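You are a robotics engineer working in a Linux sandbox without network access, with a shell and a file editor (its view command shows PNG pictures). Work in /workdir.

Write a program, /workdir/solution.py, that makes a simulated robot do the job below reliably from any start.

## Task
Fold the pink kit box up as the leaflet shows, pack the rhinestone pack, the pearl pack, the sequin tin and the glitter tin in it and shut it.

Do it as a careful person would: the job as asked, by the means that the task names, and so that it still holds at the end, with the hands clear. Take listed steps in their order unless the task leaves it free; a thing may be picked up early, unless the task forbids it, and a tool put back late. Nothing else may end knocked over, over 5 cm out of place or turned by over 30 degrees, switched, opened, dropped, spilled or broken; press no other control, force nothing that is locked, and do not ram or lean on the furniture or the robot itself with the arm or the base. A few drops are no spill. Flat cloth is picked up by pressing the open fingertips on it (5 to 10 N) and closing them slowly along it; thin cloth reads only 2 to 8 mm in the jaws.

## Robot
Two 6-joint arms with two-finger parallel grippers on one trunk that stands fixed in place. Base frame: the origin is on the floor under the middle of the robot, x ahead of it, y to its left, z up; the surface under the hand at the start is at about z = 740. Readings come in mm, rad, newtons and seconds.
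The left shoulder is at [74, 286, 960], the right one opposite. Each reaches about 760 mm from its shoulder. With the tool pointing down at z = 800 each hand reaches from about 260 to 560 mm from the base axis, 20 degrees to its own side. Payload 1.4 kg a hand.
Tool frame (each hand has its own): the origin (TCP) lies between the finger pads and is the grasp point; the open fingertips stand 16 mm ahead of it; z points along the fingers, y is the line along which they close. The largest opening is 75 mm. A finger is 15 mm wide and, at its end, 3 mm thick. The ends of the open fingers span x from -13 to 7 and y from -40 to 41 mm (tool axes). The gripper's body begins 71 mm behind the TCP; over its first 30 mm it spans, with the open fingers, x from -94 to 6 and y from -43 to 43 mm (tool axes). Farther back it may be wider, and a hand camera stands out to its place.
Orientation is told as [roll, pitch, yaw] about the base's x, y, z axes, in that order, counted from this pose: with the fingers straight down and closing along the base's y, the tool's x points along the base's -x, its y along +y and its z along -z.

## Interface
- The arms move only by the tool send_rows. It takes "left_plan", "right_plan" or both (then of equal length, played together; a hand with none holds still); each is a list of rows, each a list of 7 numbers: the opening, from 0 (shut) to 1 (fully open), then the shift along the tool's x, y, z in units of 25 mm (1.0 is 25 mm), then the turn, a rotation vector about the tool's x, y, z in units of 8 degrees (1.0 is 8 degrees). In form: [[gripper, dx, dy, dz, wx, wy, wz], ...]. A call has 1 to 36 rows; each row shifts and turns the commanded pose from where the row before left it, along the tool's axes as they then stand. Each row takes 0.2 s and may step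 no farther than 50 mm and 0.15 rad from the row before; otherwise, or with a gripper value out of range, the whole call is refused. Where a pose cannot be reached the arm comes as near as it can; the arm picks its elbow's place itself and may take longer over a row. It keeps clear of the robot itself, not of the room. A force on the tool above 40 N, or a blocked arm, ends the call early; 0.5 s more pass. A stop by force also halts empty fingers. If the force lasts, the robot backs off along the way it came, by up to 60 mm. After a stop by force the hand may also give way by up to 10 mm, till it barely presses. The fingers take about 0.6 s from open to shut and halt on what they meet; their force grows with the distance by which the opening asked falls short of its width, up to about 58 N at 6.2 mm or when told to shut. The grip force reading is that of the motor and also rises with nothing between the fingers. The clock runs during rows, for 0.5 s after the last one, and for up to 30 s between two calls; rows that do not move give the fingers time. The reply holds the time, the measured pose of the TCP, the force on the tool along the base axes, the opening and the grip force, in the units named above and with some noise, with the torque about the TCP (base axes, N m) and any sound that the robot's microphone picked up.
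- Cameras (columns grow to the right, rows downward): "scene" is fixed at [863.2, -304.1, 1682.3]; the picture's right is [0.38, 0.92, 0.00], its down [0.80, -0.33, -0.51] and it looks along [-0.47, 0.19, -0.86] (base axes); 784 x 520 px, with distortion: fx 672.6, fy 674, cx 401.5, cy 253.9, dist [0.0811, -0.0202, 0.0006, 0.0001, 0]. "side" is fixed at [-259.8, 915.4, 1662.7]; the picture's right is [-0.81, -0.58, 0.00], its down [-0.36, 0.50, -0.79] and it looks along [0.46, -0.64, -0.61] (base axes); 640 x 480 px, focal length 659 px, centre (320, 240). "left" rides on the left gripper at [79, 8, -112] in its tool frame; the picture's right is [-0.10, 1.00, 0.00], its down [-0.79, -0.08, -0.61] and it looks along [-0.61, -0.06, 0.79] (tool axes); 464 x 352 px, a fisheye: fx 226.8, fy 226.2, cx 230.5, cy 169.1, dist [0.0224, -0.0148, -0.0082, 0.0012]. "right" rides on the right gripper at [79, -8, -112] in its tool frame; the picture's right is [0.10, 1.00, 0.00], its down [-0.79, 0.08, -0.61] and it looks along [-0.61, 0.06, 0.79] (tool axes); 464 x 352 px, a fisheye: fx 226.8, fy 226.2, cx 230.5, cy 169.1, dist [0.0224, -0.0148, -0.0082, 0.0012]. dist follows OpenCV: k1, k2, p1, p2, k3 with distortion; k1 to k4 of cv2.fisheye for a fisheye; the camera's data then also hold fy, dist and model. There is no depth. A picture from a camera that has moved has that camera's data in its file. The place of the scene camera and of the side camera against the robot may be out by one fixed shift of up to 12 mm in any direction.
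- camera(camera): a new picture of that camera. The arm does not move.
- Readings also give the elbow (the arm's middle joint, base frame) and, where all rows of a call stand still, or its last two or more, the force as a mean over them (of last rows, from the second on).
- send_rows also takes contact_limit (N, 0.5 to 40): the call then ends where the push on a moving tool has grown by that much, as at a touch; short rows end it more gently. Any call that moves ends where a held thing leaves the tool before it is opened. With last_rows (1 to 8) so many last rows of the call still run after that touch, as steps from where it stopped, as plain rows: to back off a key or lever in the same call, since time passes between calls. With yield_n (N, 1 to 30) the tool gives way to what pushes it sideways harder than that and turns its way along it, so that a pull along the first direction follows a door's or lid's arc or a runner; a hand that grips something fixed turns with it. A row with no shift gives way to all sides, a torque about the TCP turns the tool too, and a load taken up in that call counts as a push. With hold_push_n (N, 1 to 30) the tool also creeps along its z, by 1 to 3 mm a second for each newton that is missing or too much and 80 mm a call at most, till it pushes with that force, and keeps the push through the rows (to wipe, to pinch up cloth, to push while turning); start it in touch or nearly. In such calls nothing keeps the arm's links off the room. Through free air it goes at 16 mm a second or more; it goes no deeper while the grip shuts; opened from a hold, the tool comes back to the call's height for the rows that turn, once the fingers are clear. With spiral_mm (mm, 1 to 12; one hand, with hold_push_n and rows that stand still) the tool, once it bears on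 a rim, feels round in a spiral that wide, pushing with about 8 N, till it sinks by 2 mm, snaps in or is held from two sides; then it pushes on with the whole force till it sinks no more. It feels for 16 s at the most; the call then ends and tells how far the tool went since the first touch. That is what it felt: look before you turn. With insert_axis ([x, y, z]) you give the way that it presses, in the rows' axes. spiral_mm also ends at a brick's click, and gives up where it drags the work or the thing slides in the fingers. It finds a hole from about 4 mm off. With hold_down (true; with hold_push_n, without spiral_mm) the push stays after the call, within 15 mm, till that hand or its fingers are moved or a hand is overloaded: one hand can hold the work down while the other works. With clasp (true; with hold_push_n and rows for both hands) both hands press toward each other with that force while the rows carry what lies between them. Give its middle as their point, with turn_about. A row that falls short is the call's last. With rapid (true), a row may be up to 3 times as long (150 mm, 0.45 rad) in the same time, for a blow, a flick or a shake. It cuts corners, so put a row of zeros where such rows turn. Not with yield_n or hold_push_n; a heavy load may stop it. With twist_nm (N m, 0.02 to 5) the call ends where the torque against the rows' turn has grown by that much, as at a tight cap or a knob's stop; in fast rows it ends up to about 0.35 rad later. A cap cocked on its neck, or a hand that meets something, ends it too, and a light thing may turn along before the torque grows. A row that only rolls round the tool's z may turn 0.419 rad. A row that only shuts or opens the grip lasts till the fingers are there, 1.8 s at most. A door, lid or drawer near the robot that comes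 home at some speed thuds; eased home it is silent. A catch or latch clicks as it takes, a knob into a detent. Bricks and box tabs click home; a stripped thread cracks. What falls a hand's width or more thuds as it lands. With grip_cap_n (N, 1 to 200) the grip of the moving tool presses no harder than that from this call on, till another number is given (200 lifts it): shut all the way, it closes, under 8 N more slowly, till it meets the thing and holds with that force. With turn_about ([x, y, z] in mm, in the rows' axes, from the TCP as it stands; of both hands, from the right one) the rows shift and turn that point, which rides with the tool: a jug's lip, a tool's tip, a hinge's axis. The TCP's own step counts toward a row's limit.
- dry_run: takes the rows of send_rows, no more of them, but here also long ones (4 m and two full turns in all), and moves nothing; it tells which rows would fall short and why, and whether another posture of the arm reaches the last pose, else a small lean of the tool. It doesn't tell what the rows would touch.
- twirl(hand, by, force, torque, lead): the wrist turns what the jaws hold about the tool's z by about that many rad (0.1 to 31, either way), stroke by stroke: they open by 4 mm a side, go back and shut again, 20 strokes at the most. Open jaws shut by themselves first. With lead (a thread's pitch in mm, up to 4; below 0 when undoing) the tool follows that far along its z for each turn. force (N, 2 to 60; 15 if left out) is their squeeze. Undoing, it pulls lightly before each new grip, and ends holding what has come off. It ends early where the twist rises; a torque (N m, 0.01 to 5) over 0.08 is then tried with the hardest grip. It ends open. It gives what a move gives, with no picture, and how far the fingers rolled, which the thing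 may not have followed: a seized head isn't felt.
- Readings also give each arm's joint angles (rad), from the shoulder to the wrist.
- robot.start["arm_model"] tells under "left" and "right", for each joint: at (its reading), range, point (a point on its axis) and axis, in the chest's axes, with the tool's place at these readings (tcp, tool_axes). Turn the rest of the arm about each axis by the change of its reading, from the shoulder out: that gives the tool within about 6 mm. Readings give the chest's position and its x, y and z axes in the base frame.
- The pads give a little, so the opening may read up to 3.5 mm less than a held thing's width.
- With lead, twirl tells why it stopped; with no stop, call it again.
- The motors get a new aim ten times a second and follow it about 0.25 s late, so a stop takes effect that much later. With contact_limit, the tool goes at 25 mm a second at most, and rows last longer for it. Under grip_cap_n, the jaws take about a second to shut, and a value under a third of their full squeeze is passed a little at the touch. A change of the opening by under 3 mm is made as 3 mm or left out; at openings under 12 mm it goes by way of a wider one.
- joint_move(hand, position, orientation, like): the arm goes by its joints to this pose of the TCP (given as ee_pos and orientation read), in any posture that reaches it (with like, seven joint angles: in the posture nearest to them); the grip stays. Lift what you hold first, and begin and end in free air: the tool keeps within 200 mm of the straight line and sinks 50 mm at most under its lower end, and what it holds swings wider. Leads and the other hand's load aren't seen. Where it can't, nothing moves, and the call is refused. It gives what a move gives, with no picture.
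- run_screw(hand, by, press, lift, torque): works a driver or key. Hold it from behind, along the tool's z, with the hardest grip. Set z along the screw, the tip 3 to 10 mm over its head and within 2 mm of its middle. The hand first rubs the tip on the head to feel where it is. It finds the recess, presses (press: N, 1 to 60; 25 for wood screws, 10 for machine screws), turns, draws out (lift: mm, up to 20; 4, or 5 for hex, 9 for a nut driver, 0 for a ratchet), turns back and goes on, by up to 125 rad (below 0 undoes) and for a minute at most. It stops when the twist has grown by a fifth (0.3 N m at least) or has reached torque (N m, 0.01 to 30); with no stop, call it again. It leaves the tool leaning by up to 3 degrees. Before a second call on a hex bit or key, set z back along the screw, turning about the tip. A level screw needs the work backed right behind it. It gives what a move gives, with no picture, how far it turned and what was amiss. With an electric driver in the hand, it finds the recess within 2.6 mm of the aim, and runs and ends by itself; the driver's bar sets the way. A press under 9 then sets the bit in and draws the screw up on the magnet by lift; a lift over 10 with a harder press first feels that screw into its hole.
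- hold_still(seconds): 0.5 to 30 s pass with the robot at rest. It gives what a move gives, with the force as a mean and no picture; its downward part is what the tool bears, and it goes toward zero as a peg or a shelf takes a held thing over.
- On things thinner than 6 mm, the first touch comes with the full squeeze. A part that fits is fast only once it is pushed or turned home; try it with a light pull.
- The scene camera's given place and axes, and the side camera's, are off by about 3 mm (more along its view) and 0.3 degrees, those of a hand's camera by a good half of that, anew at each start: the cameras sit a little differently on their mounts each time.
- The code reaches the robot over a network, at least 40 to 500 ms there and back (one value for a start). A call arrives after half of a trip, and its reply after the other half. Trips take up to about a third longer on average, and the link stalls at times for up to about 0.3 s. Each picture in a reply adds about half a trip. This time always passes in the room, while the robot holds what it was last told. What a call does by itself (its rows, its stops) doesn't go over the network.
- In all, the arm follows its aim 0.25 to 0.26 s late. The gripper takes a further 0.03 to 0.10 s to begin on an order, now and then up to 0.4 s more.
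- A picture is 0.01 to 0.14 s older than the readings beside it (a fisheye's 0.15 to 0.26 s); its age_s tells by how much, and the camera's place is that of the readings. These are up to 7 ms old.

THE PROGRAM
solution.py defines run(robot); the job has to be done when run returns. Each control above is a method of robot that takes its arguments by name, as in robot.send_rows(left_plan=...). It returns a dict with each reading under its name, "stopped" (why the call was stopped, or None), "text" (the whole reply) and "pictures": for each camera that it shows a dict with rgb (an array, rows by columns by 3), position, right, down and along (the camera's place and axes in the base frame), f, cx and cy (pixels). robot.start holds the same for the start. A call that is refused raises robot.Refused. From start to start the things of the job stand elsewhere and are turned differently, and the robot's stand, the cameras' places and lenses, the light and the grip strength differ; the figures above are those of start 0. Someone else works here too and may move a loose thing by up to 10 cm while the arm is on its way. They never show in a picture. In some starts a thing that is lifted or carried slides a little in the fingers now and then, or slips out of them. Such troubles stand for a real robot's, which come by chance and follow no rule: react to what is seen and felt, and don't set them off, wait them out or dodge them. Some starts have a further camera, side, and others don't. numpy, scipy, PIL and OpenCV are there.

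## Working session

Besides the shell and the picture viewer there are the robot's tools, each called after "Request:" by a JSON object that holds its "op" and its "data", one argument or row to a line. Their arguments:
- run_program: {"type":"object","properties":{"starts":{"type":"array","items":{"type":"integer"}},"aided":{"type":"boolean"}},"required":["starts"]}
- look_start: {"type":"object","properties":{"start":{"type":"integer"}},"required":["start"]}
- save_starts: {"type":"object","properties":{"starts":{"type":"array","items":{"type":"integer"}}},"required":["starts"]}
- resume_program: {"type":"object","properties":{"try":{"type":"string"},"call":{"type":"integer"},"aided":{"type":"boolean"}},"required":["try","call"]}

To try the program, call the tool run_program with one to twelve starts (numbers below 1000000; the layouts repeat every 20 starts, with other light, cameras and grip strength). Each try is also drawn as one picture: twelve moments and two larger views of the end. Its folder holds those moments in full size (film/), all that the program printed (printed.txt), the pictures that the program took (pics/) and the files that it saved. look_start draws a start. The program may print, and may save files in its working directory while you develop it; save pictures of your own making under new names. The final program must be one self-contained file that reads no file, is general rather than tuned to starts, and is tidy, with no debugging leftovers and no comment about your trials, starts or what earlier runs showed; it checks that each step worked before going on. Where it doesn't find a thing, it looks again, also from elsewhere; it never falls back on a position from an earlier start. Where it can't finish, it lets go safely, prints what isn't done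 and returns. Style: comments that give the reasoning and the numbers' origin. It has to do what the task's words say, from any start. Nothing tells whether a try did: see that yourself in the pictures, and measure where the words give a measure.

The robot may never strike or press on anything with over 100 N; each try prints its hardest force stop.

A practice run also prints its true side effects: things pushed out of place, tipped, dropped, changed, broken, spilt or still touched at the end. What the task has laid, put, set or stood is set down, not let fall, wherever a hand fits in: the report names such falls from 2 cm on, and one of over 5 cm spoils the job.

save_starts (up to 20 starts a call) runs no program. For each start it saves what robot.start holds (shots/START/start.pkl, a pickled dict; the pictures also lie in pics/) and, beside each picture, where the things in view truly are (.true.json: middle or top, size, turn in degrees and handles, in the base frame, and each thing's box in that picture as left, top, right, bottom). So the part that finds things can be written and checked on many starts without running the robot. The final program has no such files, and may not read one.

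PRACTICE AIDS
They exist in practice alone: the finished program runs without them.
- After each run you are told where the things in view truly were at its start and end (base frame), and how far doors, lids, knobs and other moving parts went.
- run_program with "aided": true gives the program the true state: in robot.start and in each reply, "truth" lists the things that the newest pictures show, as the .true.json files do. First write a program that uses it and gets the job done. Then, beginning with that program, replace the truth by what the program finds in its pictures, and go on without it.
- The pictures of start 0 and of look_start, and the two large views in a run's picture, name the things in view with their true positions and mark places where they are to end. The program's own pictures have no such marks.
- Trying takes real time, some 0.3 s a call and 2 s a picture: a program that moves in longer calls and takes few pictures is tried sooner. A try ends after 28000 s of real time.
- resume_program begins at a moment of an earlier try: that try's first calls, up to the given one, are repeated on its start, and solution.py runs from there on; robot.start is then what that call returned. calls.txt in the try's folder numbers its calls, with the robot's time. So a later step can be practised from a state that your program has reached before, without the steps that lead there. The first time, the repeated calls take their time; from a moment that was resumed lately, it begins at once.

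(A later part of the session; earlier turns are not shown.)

```bash
cd /workdir && cat src/11_front.py && cat mk.sh && cat f4.py
```

```text
# ---------------------------------------------------------------- the ears and the front wall

EARS = ["left back ear", "right back ear", "left front ear", "right front ear"]
FRONT = ["front wall", "wall top", "inner wall"]
LOCKED = dict(zip(FRONT, (89.5, 80.5, 98.5)))
FRONT_STATES = [LOCKED] + [dict(zip(FRONT, (wall, *rest))) for wall in np.arange(0, 91, 3.0)
                           for rest in ((1, 1), (10, 4), (20, 6), (35, 10), (50, 12), (45, 35), (35, 70), (50, 60))]
# The shut fingers' outline, up to the height of a wall, in tool axes.
FINGERS = np.array([[x, s * (3 + 0.25 * (16 - z)), z] for x_low, z in ((-10, 16), (-13, 10), (-16, 4), (-20, -3), (-25, -9), (-30, -15), (-36, -21))
                    for x in (5, x_low) for s in (1, -1)])


def leans(arm, point, turns, tilts):
    """Tool axes for working at this point, with the turn and the lean of each."""
    turn, toward, by = grid(turns, np.arange(-90, 91, 30), tilts)
    k, azimuth = (by > 0) | (toward == 0), heading(point - arm.foot)
    return lean(azimuth + 180 + turn[k], azimuth + toward[k], by[k]), turn[k], by[k]


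def standing(R, points):
    """The poses in which the shut fingertips, with these axes, stand on these points."""
    corners = np.array([[x, y, 16] for x in (-10, 5) for y in (-3, 3)]) @ np.swapaxes(R, 1, 2)
    weight = np.exp(2 * (corners[..., 2:].min(1, keepdims=True) - corners[..., 2:]))  # the lowest corners count
    return pose(R, points - (corners * weight).sum(1) / weight.sum(1))


def pins(rig, arm, boxes):
    """Ways to pin the blank to the board with the shut fingertips, on the parts that still lie flat."""
    points = app(boxes[0].T, [(u, s * v, 1.5) for s in (1, -1) for u, v in ((0, 175), (-55, 175), (55, 175), (0, 115), (0, 60))])
    points = points[inside(rig.board, points) > 10]
    R, turn, by = leans(arm, boxes[0].T[:3, 3], np.arange(-90, 91, 30), [0, 12, 24, 36, 48])
    i, j = grid(np.arange(len(R)), np.arange(len(points)))
    G = np.stack([standing(R[i], points[j] + z * Z) for z in (60, 8, 0)], 1)
    return rig.ways(arm, G, (0.15 * by + (by / 20) ** 2 + 0.01 * abs(turn))[i], 0, boxes, [], push=16)


def ear_poses(F, R, follow, angles):
    """The shut fingers against an ear's outer face, 44 mm from its crease F, leaned by follow to point at that face.

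    Also how far the fingers overhang their tips. Pushed high up, the side would give way inward and jam the ear on the floor."""
    poses, overhang = [], 0
    for angle in angles:
        along, across = (F[:3, ::2] @ polar(1, angle + more) for more in (0, 90))
        axes = rot(np.cross(across, Z), follow) @ R
        outline = (FINGERS - TIP) @ np.swapaxes(axes, 1, 2)
        tip = F[:3, 3] + 44 * along
        height = np.interp(angle, [0, 55, 90, 130], [8, 22, 22, 11])  # a finger that does not rise drags the ear down
        tip = tip + Z * (LEVEL + height - tip[2] - outline[..., 2].min(1, keepdims=True))
        low = outline[..., 2] - outline[..., 2].min(1, keepdims=True) < 56 - height  # the part that is below the ear's upper edge
        ahead = np.where(low, (tip[:, None] + outline - F[:3, 3]) @ across, -99).max(1)
        poses.append(pose(axes, tip - np.outer(ahead + 1.5, unit(across * [1, 1, 0])) - axes @ TIP))
        ahead = outline @ unit(across * [1, 1, 0])
        overhang += max(0, math.cos(math.radians(angle))) * short(ahead[:, :4].max(1), ahead[:, -4:].max(1) + 5)
    return np.stack(poses, 1), overhang / 4


def plan_ear(rig, box, name, peak):
    F, pairs = box.crease(name), []
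    for arm in rig.arms:
        R, turn, by = leans(arm, F[:3, 3], np.arange(-105, 106, 21), [0, 12, 24, 36])
        i, follow = grid(np.arange(len(R)), [0, 11, 22])
        G, overhang = ear_poses(F, R[i], follow, np.linspace(box.angles[name] - 16, peak, 12))
        G = np.concatenate([shift(58 * Z) @ G[:, :1], G], 1)
        cost = 1.5 * overhang + 0.2 * by[i] + 0.01 * abs(turn[i]) + 500 * short(arm.ik(shift(62 * Z) @ G[:, 6])[1], 0.08)
        if pushers := rig.ways(arm, G, cost, 0, [box, box.folded({PANELS[name][0]: 90})], [overhang, follow], but=[name]):
            pairs += rig.pairs(pushers, pins(rig, rig.other(arm), [box, box.folded({name: 90})]))
    return best(pairs, f"fold the {name}")


def fold_ear(rig, name):
    """An ear that stays under 87 degrees stands in the way of its wall, so it is bent nearly flat against its side."""
    side, bends = PANELS[name][0], 0
    for tried in tries(7, f"the {name} does not stay in"):
        with rig.recovering():
            if tried:
                point = app(rig.box.crease(name), [0, 0, 20])
                rig.look([rig.peer(point, 220 * Z + 60 * rig.box.crease(name)[:3, 0])], any_angle(side, 50, 96), any_angle(name))
                if rig.box.angles[name] >= 89 - 2 * bends:
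                    return
            way = bring(rig, lambda box: plan_ear(rig, box, name, 162 + 3 * bends), good=32)
            arm, holder = way.arm, way.holder.arm
            rig.park(arm)
            rig.travel(holder, way.holder.poses[0], 0)
            holder.to(way.holder.poses[1], 15).to(way.holder.poses[2], 4, -3 * Z).to(push=-16 * Z)
            rig.play()
            rig.travel(arm, way.poses[0], 0)
            arm.to(way.poses[1], 12).to()
            for i, force in enumerate(np.linspace(1.6, 0.4, 11), 2):  # what the crease takes
                arm.to(way.poses[i], 6, force * unit((app(way.poses[i], TIP) - app(way.poses[i - 1], TIP)) * [1, 1, 0]))
                if i == 6:
                    rig.play()
                    if np.linalg.norm(arm.lag()) > 20:  # it has caught on the floor; from a fresh start it gets by
                        break
            else:
                rig.play()
                rig.wait(8)
                rig.box, bends = rig.box.folded({name: 92}), bends + 1
            for G in way.poses[i - 1:min(5, i - 4):-1]:
                arm.to(G, 12, 0 * Z)
            arm.toward(shift(62 * Z) @ arm.goal, 15)
            rig.play()
            rig.release(holder, 0, 60)


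def fold_ears(rig):
    for name in EARS:
        fold_ear(rig, name)


def look_at_front(rig):
    """From above the tray, both the outline of the front and the face of its inner wall show."""
    offset = rig.box.T[:3, :3] @ [-60, 50, 260]
    rig.look([rig.peer(app(rig.box.T, [0, -90, 20]), offset)], FRONT_STATES, *[any_angle(name, 50, 96) for name in SIDES])


def along_crease(rig, arm, box, name, path, width, but, **more):
    """Ways to take the inner fingertip across the middle of a crease. Each step of the path: x, z, tilt, opening."""
    flip, roll = grid([1, -1], ROLLS[:5])
    G = np.stack([jaws_at(box.crease(name), 0, flip, roll, tilt, opening, x, z) for x, z, tilt, opening in path], 1)
    return rig.ways(arm, G, 0.4 * abs(roll), width, [box], [flip, roll], but=but, **more)


def plan_raise(rig, box):
    """One hand tips the blank up by a side, about the lid's end, so that a finger of the other gets under the front."""
    sweep = [(135, 75, -50, 0), (135, 26, -50, 0), (95, 26, -50, 0), (55, 32, -50, 0), (22, 42, -45, 0), (-4, 46, -38, 0)]
    pairs = []
    for arm in rig.arms:
        holders = []
        for name in SIDES:
            angle = min(box.angles[name], 75)
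            then = [(rolled(box.T, 349, -7), angle), (np.eye(4), angle), (np.eye(4), 92)]
            holders += side_grips(rig, rig.other(arm), box, name, then, [45, 30, 0])
        workers = along_crease(rig, arm, box, "front wall", sweep, 0, FRONT + EARS[2:])
        pairs += rig.pairs(workers, sorted(holders, key=lambda way: way.score))
    return best(pairs, "raise the front wall")


def raise_front(rig):
    for tried in tries(5, "the front wall does not stay up"):
        with rig.recovering():
            if tried:
                look_at_front(rig)
                if rig.box.angles["front wall"] > 44 - 4 * tried:
                    return
            way = bring(rig, lambda box: plan_raise(rig, box), good=25)
            arm, holder, sweep, hold = way.arm, way.holder.arm, way.poses, way.holder.poses
            inward = rig.box.T[:3, 1]
            rig.park(arm)
            rig.grip(way.holder)
            holder.to(hold[2], 8)
            rig.play()
            rig.travel(arm, sweep[0], 0)
            arm.to(sweep[1], 12).to(sweep[2], 8)
            rig.play()
            holder.to(hold[3], 6).to(push=-14 * Z - 1.5 * inward)
            rig.play()
            arm.to(sweep[3], 7, 1.5 * inward).to(sweep[4], 8, 2.5 * inward)
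            rig.play()
            holder.to(hold[4], 5)
            arm.to(shift(np.clip(holder.lag() @ inward, 0, 15) * inward) @ sweep[5], 6)  # the blank gives way a little
            rig.play()
            rig.wait(6)
            rig.box = rig.box.folded(dict(zip(FRONT, (52, 8, 2))) | {way.holder.choice[0]: 80})
            arm.to(sweep[4], 8, 0 * Z).to(sweep[3], 8).to(sweep[2], 12).to(sweep[0], 15)
            rig.play()
            rig.release(holder, way.holder.width)


# The inner fingertip's way over the front wall and down its inner side, which takes the inner wall along:
# x and z from the crease, tilt, opening, then the push inward and down.
ROLL_OVER = [(-25, 72, -15, 65, 2, 2), (-34, 56, -10, 65, 2, 4), (-32, 42, -5, 55, 1, 6),
             (-29, 30, 0, 36, 0, 7), (-26, 12, 0, 30, 0, 7), (-16, 6, 0, 19, 0, 4)]


def roll_path(box):
    """The steps that bring the front wall upright and the inner fingertip on to the inner wall, and the steps from there."""
    wall, top, inner = (box.angles[name] for name in FRONT)

    def on_inner_wall(distance):
        """With the front wall upright. A wall that already hangs down is passed over."""
        return polar(53, 90) + polar(7, 90 + top) + polar(distance, 90 + min(top + inner, 110))

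    if top + inner < 75:  # the shut fingers push the whole front up by the inner wall
        p = on_inner_wall(20)
        radius, end = np.linalg.norm(p), max(96, heading(p) + 2)
        angles = np.linspace(min(wall, 70) - 14 + end - 96, end, 5)
        entry = [(*polar(130, angles[0] + 8), -50, 0)] + [(*polar(radius, a), np.clip(a - 92, -54, -22), 0) for a in angles]
        x, z = polar(radius, end)
        return entry, [(x, z, -22, 65, 1, 0)] + [step for step in ROLL_OVER if step[1] < z - 5]
    # A front that is curled already fits between the open jaws. The outer fingertip then keeps its wall upright.
    x = polar(53, wall)[0] - 61
    steps = [(-72, 42, 0, 75, 5, 0)]
    for p in (on_inner_wall(68) + [0, 24], on_inner_wall(45) + [0, 14], on_inner_wall(30) + [0, 6]):
        steps.append((*p, heading([3, 45] - p), min(75, np.linalg.norm([3, 45] - p)), 5, 0))
    return [(x, 120, 0, 75), (x, 36, 0, 75)], steps + ROLL_OVER[3:]


def plan_roll(rig, box, side):
    entry, steps = roll_path(box)
    path, pairs = entry + [step[:4] for step in steps] + [(-3.5, 85, 0, 35)], []
    for arm in rig.arms:
        workers = along_crease(rig, arm, box, "front wall", path, 45, FRONT + EARS[2:] + ["base"], push=10)
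        pairs += rig.pairs(workers, side_grips(rig, rig.other(arm), box, side, [(np.eye(4), 89)], [45, 30, 0]))
    return best(pairs, "roll the inner wall over")


def straighten(rig, name):
    """Bending an ear pushes its side out. Pushed upright, the side comes back to the best angle that it has had."""
    def plan(box):
        return best([way for arm in rig.arms for way in side_grips(rig, arm, box, name, [(np.eye(4), 93)], [0, 30, -30])], f"grip the {name}")

    way = bring(rig, plan)
    rig.park(rig.other(way.arm))
    rig.grip(way)
    way.arm.to(way.poses[2], 5).to(push=-12 * Z)
    rig.play()
    rig.wait(4)
    rig.box = rig.box.folded({name: 80})
    rig.release(way.arm, way.width)


class Roll:
    """One hand rolls the inner wall over the ears and takes its tabs into the slots, while the other holds a side upright."""

    def __init__(self, rig, side):
        self.rig, self.way = rig, bring(rig, lambda box: plan_roll(rig, box, side))
        self.arm, self.holder, self.F = self.way.arm, self.way.holder, rig.box.crease("front wall")

    def hold(self):
        """A stop of either arm also ends the holder's push."""
        if not self.holder.arm.push.any():
            self.holder.arm.to(self.holder.poses[2], 5).to(push=-12 * Z)
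            with contextlib.suppress(Stopped):  # its grip alone will then do
                self.rig.play()

    def move(self, x, z, tilt, width, inward=0, down=0, step=6, rows=1):
        """Goes on after a stop: the robot reports one when the inner wall snaps round, or when it may push no harder."""
        self.hold()
        G = jaws_at(self.F, 0, *self.way.choice, tilt, width, x, z)
        down = min(down, 20 * LEAD / self.arm.lead(self.arm.ik(G)[0], -20 * Z))
        self.arm.to(G, step, -inward * self.F[:3, 0] - down * Z, width, rows)
        with contextlib.suppress(Stopped):
            self.rig.play()

    def over(self):
        rig, arm, more = self.rig, self.arm, 0
        entry, steps = roll_path(rig.box)
        rig.park(arm)
        rig.grip(self.holder)
        self.hold()
        rig.travel(arm, self.way.poses[0], entry[0][3])
        for G, step in zip(self.way.poses[1:], entry[1:]):
            arm.to(G, 8, grip=step[3])
        for x, z, tilt, width, inward, down in steps:
            self.move(x, z, tilt, width, inward, down + more, rows=4)
            while arm.lag()[2] > 6 and down + more < 20:
                more += 3
                self.move(x, z, tilt, width, inward, down + more)
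        self.move(-3.5, 6, 0, 0, 0, 3, step=3, rows=3)
        rig.wait(2)
        rig.box = rig.box.folded(LOCKED | dict.fromkeys(SIDES + EARS[2:], 89))

    def seat(self):
        """The tabs stand just above their slots. A light grip that slides down both walls takes them in, each with a click.

        The arm can push with some 22 N, which makes two pads slide at a squeeze of up to 22 N."""
        rig, arm, opening = self.rig, self.arm, 8.5  # three layers of card are 9 mm
        for _ in range(12):
            if rig.clicks >= 2 or arm.width > 20:
                break
            self.move(-10.5, 16, 0, 14, rows=3)
            self.move(-10.5, 38, 0, 14)
            self.move(-3.5 - opening / 2, 38, 0, opening, rows=4)
            squeeze = arm.squeeze
            if 6 < squeeze < 25:
                self.move(-3.5 - opening / 2, 22, 0, opening, 0, min(26, 5 + 1.2 * squeeze), step=3)
                rig.wait(1)
                arm.to(push=0 * Z)
            opening += np.clip((squeeze - 16) / 25, -0.5, 0.5)
        rig.release(arm, min(75, arm.width + 21), 70)
        rig.release(self.holder.arm, self.holder.width)


def lock_front(rig):
    """Unlocked, the front wall springs back by 30 degrees or more, unless friction keeps it up; so the clicks count too."""
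    sides = sorted(SIDES, key=rig.box.angles.get)  # the one that leans out more is held first
    for tried in tries(6, "the front wall does not lock"):
        with rig.recovering():
            if tried:
                look_at_front(rig)
                wall, top, inner = (rig.box.angles[name] for name in FRONT)
                if wall < 78:
                    rig.clicks = 0
                elif rig.clicks >= 2 or tried > 3 and top + inner > 150:
                    rig.box = rig.box.folded(LOCKED | dict.fromkeys(SIDES + EARS[2:], 89.5))
                    return
            if rig.box.angles["front wall"] < 28:
                raise_front(rig)
            held, free = sides[::-1] if tried % 2 else sides
            if rig.box.angles[free] < 81:
                straighten(rig, free)
            roll = Roll(rig, held)
            roll.over()
            roll.seat()


#!/bin/bash
# usage: mk.sh [extra.py|-] [checkpoint.pkl ...] ; UNTIL='step name' ; mk.sh final -> clean program
cat src/*.py > final.py
if [ "$1" = final ]; then cp final.py solution.py; else
cat final.py devw.py > solution.py
[ -n "$1" -a "$1" != - ] && cat $1 >> solution.py
shift
if [ -n "$1" ]; then echo "CK=[" >> solution.py; for c in "$@"; do echo "'$(base64 -w0 $c)'," >> solution.py; done; echo "]" >> solution.py; fi
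[ -n "$UNTIL" ] && echo "UNTIL='$UNTIL'" >> solution.py
fi
python3 -m py_compile solution.py
exec_tab = True
def tab(rig, *what, arm=None):
    rig.view('scene'); Log.views.clear(); a = true_angles(); fresh = true_angles(Log.calls)
    f, w, i = (a.get(n, 0) for n in FRONT); p = polar(53, f) + polar(7, f + w) + polar(53.5, f + w + i); s = ''
    if arm:
        F = Box(Log.off @ true_T()).crease('front wall'); t = app(inv(F) @ arm.pose, np.array([[-2.5, arm.width / 2, 16], [-2.5, -arm.width / 2, 16]])); t = t[t[:, 0].argmin()]
        s = f'tip({t[0]:.0f},{t[1]:.0f},{t[2]:.0f}) w{arm.width:.1f} g{arm.squeeze:.0f}'
    b = Log.truth['pink kit box']
    say(*what, f'{f:.1f} {w:.1f} {i:.1f}{"" if "inner wall" in fresh else "?"} tab({p[0]:.1f},{p[1]:.1f})', s, 'S', *[f'{a.get(n, 0):.1f}{"" if n in fresh else "?"}' for n in SIDES + EARS[2:]], 'B', b['centre'], b.get('tilt', ''))
def EXTRA(rig):
    roll = Roll(rig, 'right side'); roll.over(); arm = roll.arm
    _rel = rig.release; rig.release = lambda *a: None
    roll.seat(); tab(rig, 'seated', arm=arm); rig.release = _rel
    roll.move(-10.5, 22, 0, 14, rows=3); tab(rig, 'open', arm=arm)
    roll.move(-13.5, 72, 0, 20); tab(rig, 'up', arm=arm)
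    for force, secs in ((10, 1), (20, 1), (20, 20)):
        roll.move(-4.5, 66, 0, 0, rows=4); roll.move(-4.5, 55, 0, 0, 0, 3, step=3); roll.move(-4.5, 54, 0, 0, 0, force); rig.wait(secs); tab(rig, 'pressed', force, secs, arm=arm)
        arm.to(push=0 * Z); roll.move(-4.5, 70, 0, 0); rig.wait(3); tab(rig, 'free', arm=arm)
    rig.wait(30); tab(rig, 'later')
    rig.release(roll.holder.arm, 28); rig.wait(30); tab(rig, 'later')
```

```bash
cd /workdir && cat src/02_arm.py && cat f0.py && cat q7.py
```

```text
# ---------------------------------------------------------------- the arms

JOINTS = [0, 1, 3, 4, 5, 6]  # the third of the seven readings is a dummy
AXES = (2, 1, 1, 1, 0, 2)  # yaw, three pitches, swing, roll
STIFFNESS = np.array([80, 80, 80, 10, 10, 10])  # N m per rad of the joints' servos
LAG = np.array([4, 15, 11, 10, 8, 7]) / 1000  # rad by which friction holds each joint back
TIP = np.array([-2.5, 0, 16])  # the middle of the fingertips' ends, in tool axes

# The readings come from the motors, so the true hand lies elsewhere. What explains that, with the
# spread expected of each part: joint zeros, joint scales, sag (rad per m of lever), backlash,
# the place of the arm's foot and that of the tool.
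ERROR_SPREAD = np.r_[[0.03, 0.03, 0.03, 0.07, 0.05, 0.05], [0.008] * 6, [0.01, 0.02, 0.02, 0.08, 0.08, 0.08],
                     [0.0015] * 6, [25.0] * 3, [0.012] * 3, [1.5] * 3, [0.006] * 3]
ERROR_MEAN = np.r_[[0, 0.01, 0.01, 0.04, 0, 0], [0] * 12, [-0.0027, -0.001, -0.001, -0.0015, -0.0005, -0.0005],
                   [20, 0, 0], [0] * 9]

# Balls that cover an arm: link (upper arm, forearm, two wrist links), place on the link, radius.
ARM_BALLS = np.array([
    [1, 130, 0, 0, 35], [1, 200, 0, 0, 35], [1, 264, 0, 0, 45], [2, 40, 0, 40, 40], [2, 90, 0, 38, 32],
    [2, 140, 0, 22, 35], [2, 195, 0, 12, 32], [2, 255, 0, -2, 49], [3, 39, 0, -26, 28], [3, 70, 0, -79, 34],
    [3, 19, 0, -79, 31], [4, 0, 0, 0, 33], [4, 0, 0, -32, 32]], float)
# Balls that cover the hand, in tool axes: place, radius, and how the ball moves with the jaws.
HAND_BALLS = np.array(
    [[-42, 0, -108, 32, 0], [84, 0, -116, 14, 0], [55, 0, -122, 8, 0], [25, 0, -128, 8, 0]]
    + [[x, s * y, z, r, s * jaw] for s in (1, -1) for x, y, z, r, jaw in [
        (-78, 27, -86, 17, 0), (-44, 27, -86, 17, 0), (-10, 27, -86, 17, 0),
        (-6, 14, -58, 14, 1), (-32, 13, -58, 14, 1), (-58, 11, -60, 13, 1), (-84, 9, -62, 11, 1),
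        (-4, 9, -34, 10, 1), (-22, 8, -32, 10, 1), (-40, 7, -40, 9, 1),
        (0, 5, -14, 6, 1), (-12, 5, -14, 6, 1), (-24, 5, -17, 6, 1), (1, 3, 0, 4, 1), (-13, 3, -1, 4, 1)]], float)


class Arm:
    """One arm: its kinematics, its errors as far as they are known, and what it was last told."""

    def __init__(self, start, hand):
        self.hand, self.side = hand, 1 if hand == "left" else -1
        self.take_model(start["arm_model"][hand], pose(square(np.array(start["chest axes"]).T), start["chest position"]))
        self.set_errors(np.zeros(len(ERROR_MEAN)))
        self.grip = 75.0
        self.touch = TIP  # where on the tool it pushes
        self.way = np.zeros(6)  # the way each joint last turned
        self.shots = []
        self.read(start)
        self.rebase()
        self.mount = inv(self.command) @ Cam(start["pictures"][hand]).T

    def take_model(self, model, chest):
        """Brings the given joints into the form: yaw, three pitches in one plane, swing, roll."""
        points = app(chest, np.array(model["point"])[JOINTS])
        axes = unit(np.array(model["axis"])[JOINTS] @ chest[:3, :3].T)
        tool = chest @ pose(square(np.array(model["tool_axes"]).T), model["tcp"])
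        self.q0, self.limits = np.array(model["at"])[JOINTS], np.array(model["range"])[JOINTS]
        out = np.cross(axes[1], Z)
        out *= np.sign(out @ (points[3] - points[0]))
        self.foot = points[0] * [1, 1, 0]
        plane = pose(spin(2, math.atan2(out[1], out[0])), self.foot)
        p, a, tool = app(inv(plane), points), axes @ plane[:3, :3], inv(plane) @ tool
        forward = a[4] * np.sign(a[4] @ (p[4] - p[3]))
        wrist = p[4] + forward * (forward @ (p[5] - p[4]))  # where the last two axes cross
        pitch = [math.atan2(-v[2], v[0]) for v in (p[2] - p[1], p[3] - p[2], forward)]
        hand = spin(1, -pitch[2]) @ tool[:3, :3] @ DOWN
        self.t0 = np.array([math.atan2(out[1], out[0]), pitch[0], pitch[1] - pitch[0], pitch[2] - pitch[1],
                            math.atan2(-hand[1, 2], hand[2, 2]), math.atan2(-hand[0, 1], hand[0, 0])])
        self.sign = np.sign([a[0, 2], a[1, 1], a[2, 1], a[3, 1], a[4] @ forward, -a[5] @ tool[:3, 2]])
        self.steps = np.array([self.foot, p[1] * [1, 0, 1], X * np.linalg.norm(p[2] - p[1]), X * np.linalg.norm(p[3] - p[2]),
                               spin(1, -pitch[2]) @ (wrist - p[3]) * [1, 0, 1], np.zeros(3)])
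        self.tool = np.eye(4)
        self.tool = inv(self.links(self.q0)[5]) @ plane @ tool

    def set_errors(self, e):
        self.errors = e
        self.backlash = e[18:24]
        self.foot_error = shift(self.foot + 900 * Z) @ twist(e[24:30]) @ shift(-self.foot - 900 * Z)
        self.tool_error = twist(e[30:36])

    def read(self, reply):
        self.motors = np.array(reply[self.hand + "_joint angles"])[JOINTS]
        self.width = reply[self.hand + "_width"]
        self.squeeze = reply[self.hand + "_grasp_force"]

    def rebase(self):
        """After a stop the robot takes the measured pose as its command."""
        self.sent = self.q, np.zeros(3), self.width if self.grip else 0.0
        self.command = self.nominal(self.motors)
        self.cancel()

    def cancel(self):
        """Forgets the rows that were queued but not sent."""
        self.queue = []
        self.q_goal, self.push, self.grip = self.sent

    @property
    def q(self):
        return self.motors + self.backlash * self.way

    @property
    def pose(self):
        return self.fk(self.q)

    @property
    def goal(self):
        return self.fk(self.q_goal)

    def links(self, q):
        t = self.t0 + self.sign * (np.asarray(q) - self.q0)
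        frames, T = [], np.eye(4)
        for i, axis in enumerate(AXES):
            T = T @ pose(spin(axis, t[..., i]), self.steps[i])
            frames.append(T)
        return frames

    def nominal(self, q):
        """The tool's pose as the robot reckons it."""
        return self.links(q)[5] @ self.tool

    def levers(self, q):
        """Lever (m) of the hand's weight about each joint."""
        frames = self.links(q)
        weight = app(frames[5] @ self.tool, [-35, 0, -110])
        return self.sign * np.stack([(np.cross(weight - T[..., :3, 3], -Z) * T[..., :3, axis]).sum(-1)
                                     for T, axis in zip(frames, AXES)], -1) / 1000

    def bend(self, q):
        e = self.errors
        return e[:6] + e[6:12] * (q - self.q0) + e[12:18] * self.levers(q)

    def true_links(self, q):
        return [self.foot_error @ T for T in self.links(q + self.bend(q))]

    def fk(self, q):
        """The tool's true pose."""
        return self.true_links(q)[5] @ self.tool @ self.tool_error

    def ik(self, G):
        """Joint angles for true pose(s), and how far (rad) they stay from the joints' ends."""
        F = inv(self.foot_error) @ G @ inv(self.tool @ self.tool_error)
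        w = F[..., :3, 3] - self.foot
        yaw = np.arctan2(w[..., 1], w[..., 0])
        R = spin(2, -yaw) @ F[..., :3, :3]
        pitch = np.arctan2(R[..., 0, 2], R[..., 2, 2])
        swing = np.arcsin(np.clip(-R[..., 1, 2], -1, 1))
        roll = np.arctan2(R[..., 1, 0], R[..., 1, 1])
        offset = spin(1, pitch) @ self.steps[4] + self.steps[1]
        out, down = np.hypot(w[..., 0], w[..., 1]) - offset[..., 0], offset[..., 2] - w[..., 2]
        l1, l2 = self.steps[2, 0], self.steps[3, 0]
        stretch = (out ** 2 + down ** 2 - l1 ** 2 - l2 ** 2) / (2 * l1 * l2)
        elbow = np.arccos(np.clip(stretch, -1, 1))
        shoulder = np.arctan2(down, out) - np.arctan2(l2 * np.sin(elbow), l1 + l2 * np.cos(elbow))
        t = np.stack([yaw, shoulder, elbow, pitch - shoulder - elbow, swing, roll], -1)
        true = self.q0 + self.sign * (t - self.t0)
        q = true - self.bend(true - self.bend(true))
        spare = np.minimum(q - self.limits[:, 0], self.limits[:, 1] - q).min(-1)
        # A straight elbow counts as an end, and so does a wrist that is truly bent back by 79 degrees: it may jam there.
        return q, np.min([spare, 3 * (0.97 - stretch), 2.6 * (1.38 - true[..., 3])], 0)

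    def balls(self, q, width, nominal=False):
        """Middles and radii of the balls that cover arm and hand."""
        frames = self.links(q) if nominal else self.true_links(q)
        arm = [app(frames[int(b[0])], b[1:4])[..., None, :] for b in ARM_BALLS]
        hand = HAND_BALLS[:, :3] + np.outer(HAND_BALLS[:, 4] * width / 2, Y)
        return np.concatenate(arm + [app(frames[5] @ self.tool, hand)], -2), np.r_[ARM_BALLS[:, 4], HAND_BALLS[:, 3]]

    def line(self, A, B, step):
        """Joint angles, one set a row, along the straight line between two poses."""
        distance, angle = gap(A, B)
        n = max(1, math.ceil(distance / step - 0.05), math.ceil(angle / min(0.1, step / 100)))
        q, spare = self.ik(between(A, B, np.arange(1, n + 1) / n))
        if spare.min() < min(0.035, self.ik(A)[1] - 0.01):
            raise Failed(f"the {self.hand} arm does not reach {B[:3, 3].round()}")
        return list(q)

    def swing(self, q0, q1, step=40):
        """Joint angles, one set a row, straight in the joints."""
        distance, angle = gap(self.fk(q0), self.fk(q1))
        n = max(1, math.ceil(1.2 * distance / step), math.ceil(angle / 0.09), math.ceil(np.abs(q1 - q0).max() / 0.1))
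        return list(np.linspace(q0, q1, n + 1)[1:])

    def add(self, path, push=None, grip=None):
        """Queues these joint angles. The push (N) and the opening (mm) change evenly on the way."""
        start = np.r_[self.push, self.grip]
        self.push = self.push if push is None else np.asarray(push, float)
        self.grip = self.grip if grip is None else grip
        for q, rest in zip(path, np.linspace(start, np.r_[self.push, self.grip], len(path) + 1)[1:]):
            self.queue.append((q, rest[:3], rest[3]))
        self.q_goal = self.queue[-1][0]
        return self

    def to(self, G=None, step=30, push=None, grip=None, rows=1):
        """Queues a straight move, in rows that change the push by 3 N at most."""
        A = self.goal
        G = A if G is None else G
        rows = max(rows, 0 if push is None else math.ceil(np.linalg.norm(push - self.push) / 3))
        path = self.line(A, G, step)
        if len(path) < rows:
            path = list(self.ik(between(A, G, np.arange(1, rows + 1) / rows))[0])
        return self.add(path, push, grip)

    def toward(self, G, step, **more):
        """Queues a move that draws back. Where the straight one is out of reach, the hand may turn and fall short."""
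        def misfit(q):
            T = self.fk(q)
            turn, spare = rotvec(T[:3, :3].T @ G[:3, :3]), self.ik(T)[1]
            return np.r_[app(T, TIP) - app(G, TIP), 80 * turn, 300 * short(spare, 0.2)]

        try:
            return self.to(G, step, **more)
        except Failed:
            return self.add(self.swing(self.q_goal, least_squares(misfit, self.q_goal, max_nfev=40).x, step), **more)

    def give(self, q, push):
        """How far the soft joints are bent by pushing with this force at the fingertip."""
        frames = self.true_links(q)
        tip = app(frames[5] @ self.tool, self.touch)
        torques = [(np.cross(tip - T[..., :3, 3], push) * T[..., :3, axis]).sum(-1) for T, axis in zip(frames, AXES)]
        return self.sign * np.stack(torques, -1) / 1000 / STIFFNESS

    def lead(self, q, push):
        """How far the commanded pose has to run ahead of the hand to make this push."""
        return np.linalg.norm((self.nominal(q + self.give(q, push)) - self.nominal(q))[..., :3, 3], axis=-1)

    def lag(self):
        """By how much the fingertips have stayed behind their goal."""
        return app(self.pose, TIP) - app(self.goal, TIP)

    def rows(self, count):
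        """The next rows of the queue. Each joint is told more by what friction, backlash and the push take."""
        rows, steps, self.queue = [], self.queue[:count], self.queue[count:]
        for q, push, grip in steps + steps[-1:] * (count - len(steps)):
            self.way = np.clip(self.way + (q - self.sent[0]) / 0.002, -1, 1)
            self.sent = q, push, grip
            T = self.nominal(np.clip(q + (LAG - self.backlash) * self.way + self.give(q, push),
                                     self.limits[:, 0] + 0.02, self.limits[:, 1] - 0.02))
            distance, angle = gap(self.command, T)
            T = between(self.command, T, min(1, 49 / max(distance, 1e-6), 0.147 / max(angle, 1e-6)))
            step, self.command = inv(self.command) @ T, T
            rows.append([float(v) for v in np.r_[np.clip(grip / 75, 0, 1), step[:3, 3] / 25,
                                                 np.degrees(rotvec(step[:3, :3])) / 8]])
        return rows

    def calibrate(self):
        """Fits the errors to the shots: tool poses seen by the hand camera, each with its weight matrix."""
        motors, ways, seen, weights = (np.array(x) for x in zip(*self.shots))
        unseen, at_start = inv(seen), self.nominal(self.q0)[:3, 3]

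        def misfit(x):
            self.set_errors(ERROR_MEAN + x * ERROR_SPREAD)
            T = self.fk(np.vstack([motors + self.backlash * ways, self.q0]))
            D = unseen @ T[:-1]
            e = weights @ np.concatenate([D[:, :3, 3], rotvec(D[:, :3, :3])], 1)[..., None]
            # In the start posture the fingertips are only some millimetres from their reading.
            return np.r_[e.ravel(), (T[-1, :3, 3] - at_start) / 7, x]

        fit = least_squares(misfit, (self.errors - ERROR_MEAN) / ERROR_SPREAD, loss="soft_l1", f_scale=2.5)
        left_over = np.linalg.norm(misfit(fit.x)[:6 * len(seen)].reshape(-1, 6), axis=1)
        if len(seen) > 4 and left_over.max() > 15:  # that picture was misread
            del self.shots[left_over.argmax()]
            self.calibrate()


exec_tab = True
def tab(rig, *what, arm=None):
    rig.view('scene'); Log.views.clear(); a = true_angles(); fresh = true_angles(Log.calls)
    f, w, i = (a.get(n, 0) for n in FRONT); p = polar(53, f) + polar(7, f + w) + polar(53.5, f + w + i); s = ''
    if arm:
        F = Box(Log.off @ true_T()).crease('front wall'); t = app(inv(F) @ arm.pose, np.array([[-2.5, arm.width / 2, 16], [-2.5, -arm.width / 2, 16]])); t = t[t[:, 0].argmin()]
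        s = f'tip({t[0]:.0f},{t[1]:.0f},{t[2]:.0f}) w{arm.width:.1f} g{arm.squeeze:.0f}'
    b = Log.truth['pink kit box']
    say(*what, f'{f:.1f} {w:.1f} {i:.1f}{"" if "inner wall" in fresh else "?"} tab({p[0]:.1f},{p[1]:.1f})', s, 'S', *[f'{a.get(n, 0):.1f}{"" if n in fresh else "?"}' for n in SIDES + EARS[2:]], 'B', b['centre'], b.get('tilt', ''))
"""seat rows: q7.py run..."""
exec(open('final.py').read())
import pickle,sys,re
for run in sys.argv[1:]:
    R=pickle.load(open(f'runs/{run}/rows.pkl','rb'));L=open(f'runs/{run}/log.txt').read().split('\n')
    clicks=[int(l.split()[0][1:]) for l in L if 'heard' in l]
    s=''
    for c,ctl,who,t,A in R:
        if ctl=='send_rows' and 'seat' in who[:3] and who[1]!='release':
            a=A[1] if abs(heading(A[1]['pose'][:3,1])%180-90)<45 and A[1]['pose'][2,3]<900 else A[0]
            tip=app(a['pose'],TIP);g=app(a['goal'],TIP)
            s+=f"[z{tip[2]-750:.0f}({tip[2]-g[2]:.0f}) w{a['w']:.1f} g{a['g']:.0f}"+(f" p{-a['push'][2]:.0f}" if a['push'].any() else '')+(' CLICK' if c in clicks else '')+']'
        elif c in clicks: s+=f' CLICK in {who[:2]}'
    print(run,s)
```

```bash
cd /workdir && ls runs | tail -14 && python3 q7.py 072_start71 071_start62 071_start75 071_start76 071_start60 071_start69 071_start70 071_start77 071_start91 2>&1 | cut -c1-2200
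```

```text
066_start73
067_start71
068_start71
069_start71
070_start71
071_start60
071_start62
071_start69
071_start70
071_start75
071_start76
071_start77
071_start91
072_start71
072_start71 [z14(-5) w12.6 g0][z36(-5) w12.6 g0][z37(-4) w8.8 g30][z18(-1) w12.8 g0][z31(-10) w13.1 g2][z32(-9) w9.4 g14][z3(-22) w9.2 g11 p21][z15(-4) w15.1 g0][z37(-4) w15.1 g0][z38(-3) w9.5 g5][z19(0) w14.6 g0][z35(-7) w14.6 g0][z41(0) w8.8 g30][z19(0) w12.8 g0][z36(-5) w12.8 g0][z40(-1) w8.7 g55][z19(-0) w13.8 g0][z36(-5) w13.8 g0][z37(-4) w10.7 g0][z19(-0) w13.8 g0][z37(-4) w13.8 g0][z38(-3) w8.7 g55][z16(-3) w13.6 g0][z39(-2) w13.6 g0][z39(-2) w10.5 g0][z18(-1) w13.8 g0][z36(-5) w13.8 g0][z38(-3) w8.7 g54][z17(-2) w13.6 g0][z36(-5) w13.6 g1][z40(-1) w10.5 g0][z18(-1) w13.6 g0][z38(-3) w13.8 g0][z38(-3) w9.5 g5][z17(-2) w14.6 g0][z37(-4) w14.6 g0][z40(-1) w8.8 g31]
071_start62 [z14(-2) w12.9 g0][z35(-3) w12.9 g0][z38(-1) w8.6 g29][z31(15) w12.9 g3][z34(-5) w12.9 g4][z38(-1) w10.1 g26][z24(8) w14.0 g1][z31(-8) w14.0 g2][z32(-6) w9.8 g9][z26(3) w9.4 g7 p15][z22(5) w14.0 g2][z31(-8) w14.0 g2][z33(-5) w9.8 g8][z17(-5) w10.1 g10 p15][z16(-1) w14.0 g0][z29(-10) w14.4 g2][z28(-11) w8.6 g50][z19(2) w14.0 g1][z28(-10) w14.0 g2][z28(-10) w8.6 g48][z17(0) w14.4 g0][z31(-7) w15.2 g2][z31(-7) w10.9 g6][z26(9) w13.7 g2][z31(-7) w13.7 g2][z35(-3) w10.5 g15][z6(-16) w10.1 g2 p23][z13(-4) w14.0 g0][z35(-4) w14.0 g0][z39(0) w10.5 g0][z16(-0) w13.7 g0][z35(-3) w13.7 g0][z36(-3) w10.5 g0][z16(-1) w13.7 g0][z35(-3) w13.7 g0][z38(-0) w9.0 g24][z-4(-26) w9.8 g0 p26][z1(-15) w13.7 g0][z35(-4) w13.7 g0][z36(-2) w10.1 g2][z14(-3) w13.7 g1][z36(-3) w13.7 g0][z39(-1) w9.0 g28][z18(0) w12.9 g0][z34(-6) w12.9 g0][z38(-2) w9.8 g1][z20(2) w12.9 g1][z34(-6) w12.9 g0][z37(-3) w9.4 g9][z16(-8) w9.8 g10 p16 CLICK]
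071_start75 [z15(-1) w14.4 g0][z37(-1) w14.4 g0][z39(1) w8.6 g31][z27(11) w14.4 g2][z32(-7) w14.4 g2][z35(-3) w11.5 g0][z22(5) w13.9 g2][z30(-8) w14.2 g2][z37(-2) w10.3 g2][z26(10) w14.2 g2][z31(-8) w14.2 g2][z30(-8) w8.6 g47][z26(9) w13.0 g2][z31(-8) w13.0 g2][z31(-8) w12.0 g3][z25(8) w12.2 g5][z30(-9) w12.2 g5][z31(-8) w8.9 g25][z22(5) w12.2 g8][z36(-3) w14.2 g0][z39(0) w8.6 g31][z31(14) w12.2 g3][z33(-5) w12.2 g3][z33(-5) w9.6 g4][z17(0) w14.4 g0][z33(-5) w12.7 g3][z33(-6) w10.3 g17][z-1(-24) w9.6 g13 p25 CLICK]
071_start76 [z10(-8) w14.2 g1][z26(-14) w14.4 g2][z27(-13) w9.1 g8][z7(-17) w9.4 g9 p14][z8(-9) w15.1 g0][z36(-4) w15.1 g0][z40(1) w8.6 g31][z25(7) w15.4 g0][z35(-5) w13.7 g2][z34(-6) w9.1 g6][z24(6) w15.4 g1][z35(-5) w12.7 g3][z35(-5) w8.9 g25][z25(7) w14.2 g2][z36(-4) w14.4 g2][z36(-3) w9.1 g8][z15(-9) w9.4 g9 p14][z11(-7) w13.2 g0][z37(-3) w13.2 g0][z41(2) w8.6 g32][z26(9) w15.1 g1][z35(-5) w14.4 g2][z37(-3) w9.1 g6][z26(9) w15.6 g3][z35(-5) w13.0 g3][z35(-5) w8.9 g20][z22(-2) w9.4 g22 p25][z16(-2) w15.1 g0][z36(-4) w15.1 g0][z37(-3) w9.4 g7][z5(-19) w9.6 g8 p14][z5(-12) w13.2 g0][z36(-4) w13.2 g0][z38(-1) w9.4 g8][z8(-15) w9.4 g6 p15][z8(-10) w13.2 g0][z34(-5) w13.2 g0][z40(-0) w9.4 g10][z13(-11) w9.6 g9 p16 CLICK]
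071_start60 [z15(-1) w12.5 g0][z36(-3) w12.5 g0][z40(2) w13.2 g2][z30(13) w13.2 g2][z36(-3) w13.2 g2][z37(-1) w9.2 g14][z21(-1) w9.6 g16 p22 CLICK]
071_start69 [z14(-3) w13.5 g0][z36(-3) w13.5 g0][z40(2) w8.7 g28][z30(13) w13.5 g6][z35(-4) w13.5 g5][z34(-4) w9.9 g11][z7(-16) w9.3 g7 p18 CLICK]
071_start70 [z14(-2) w13.4 g1][z31(-8) w14.1 g2][z32(-7) w9.3 g6][z16(-7) w9.6 g8 p12][z13(-3) w14.4 g0][z37(-1) w14.4 g0][z39(1) w9.0 g28][z17(1) w12.8 g0][z35(-3) w12.8 g0][z36(-2) w9.0 g52][z17(0) w14.1 g0][z37(-2) w13.8 g0][z38(-0) w9.9 g0][z17(0) w13.1 g0][z37(-1) w13.1 g0][z40(1) w10.2 g0][z17(1) w14.1 g1][z37(-1) w14.1 g1][z40(1) w9.0 g30][z19(2) w12.8 g0][z37(-2) w12.8 g0][z40(1) w9.3 g10][z15(-8) w9.6 g10 p16 CLICK]
071_start77 [z16(-0) w13.7 g0][z36(-2) w13.7 g0][z38(-0) w8.7 g30][z31(14) w12.3 g4][z34(-5) w12.3 g5][z34(-5) w9.1 g10][z29(7) w8.5 g57 p17][z19(3) w14.3 g4][z26(-12) w13.9 g2][z27(-11) w9.4 g5][z22(5) w12.9 g7][z26(-12) w12.7 g6][z27(-12) w8.5 g47][z21(4) w13.8 g2][z28(-10) w13.9 g2][z32(-7) w9.5 g8][z16(-7) w9.5 g8 p15 CLICK]
071_start91 [z12(-5) w14.0 g2][z28(-11) w14.0 g2][z34(-4) w8.6 g55][z22(5) w14.0 g4][z27(-11) w14.0 g3][z31(-8) w14.0 g0][z23(6) w14.0 g2][z31(-8) w14.0 g2][z32(-6) w9.0 g28][z23(7) w14.4 g1][z32(-7) w14.0 g2][z32(-6) w10.9 g17][z-1(-23) w9.4 g4 p25 CLICK]
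```

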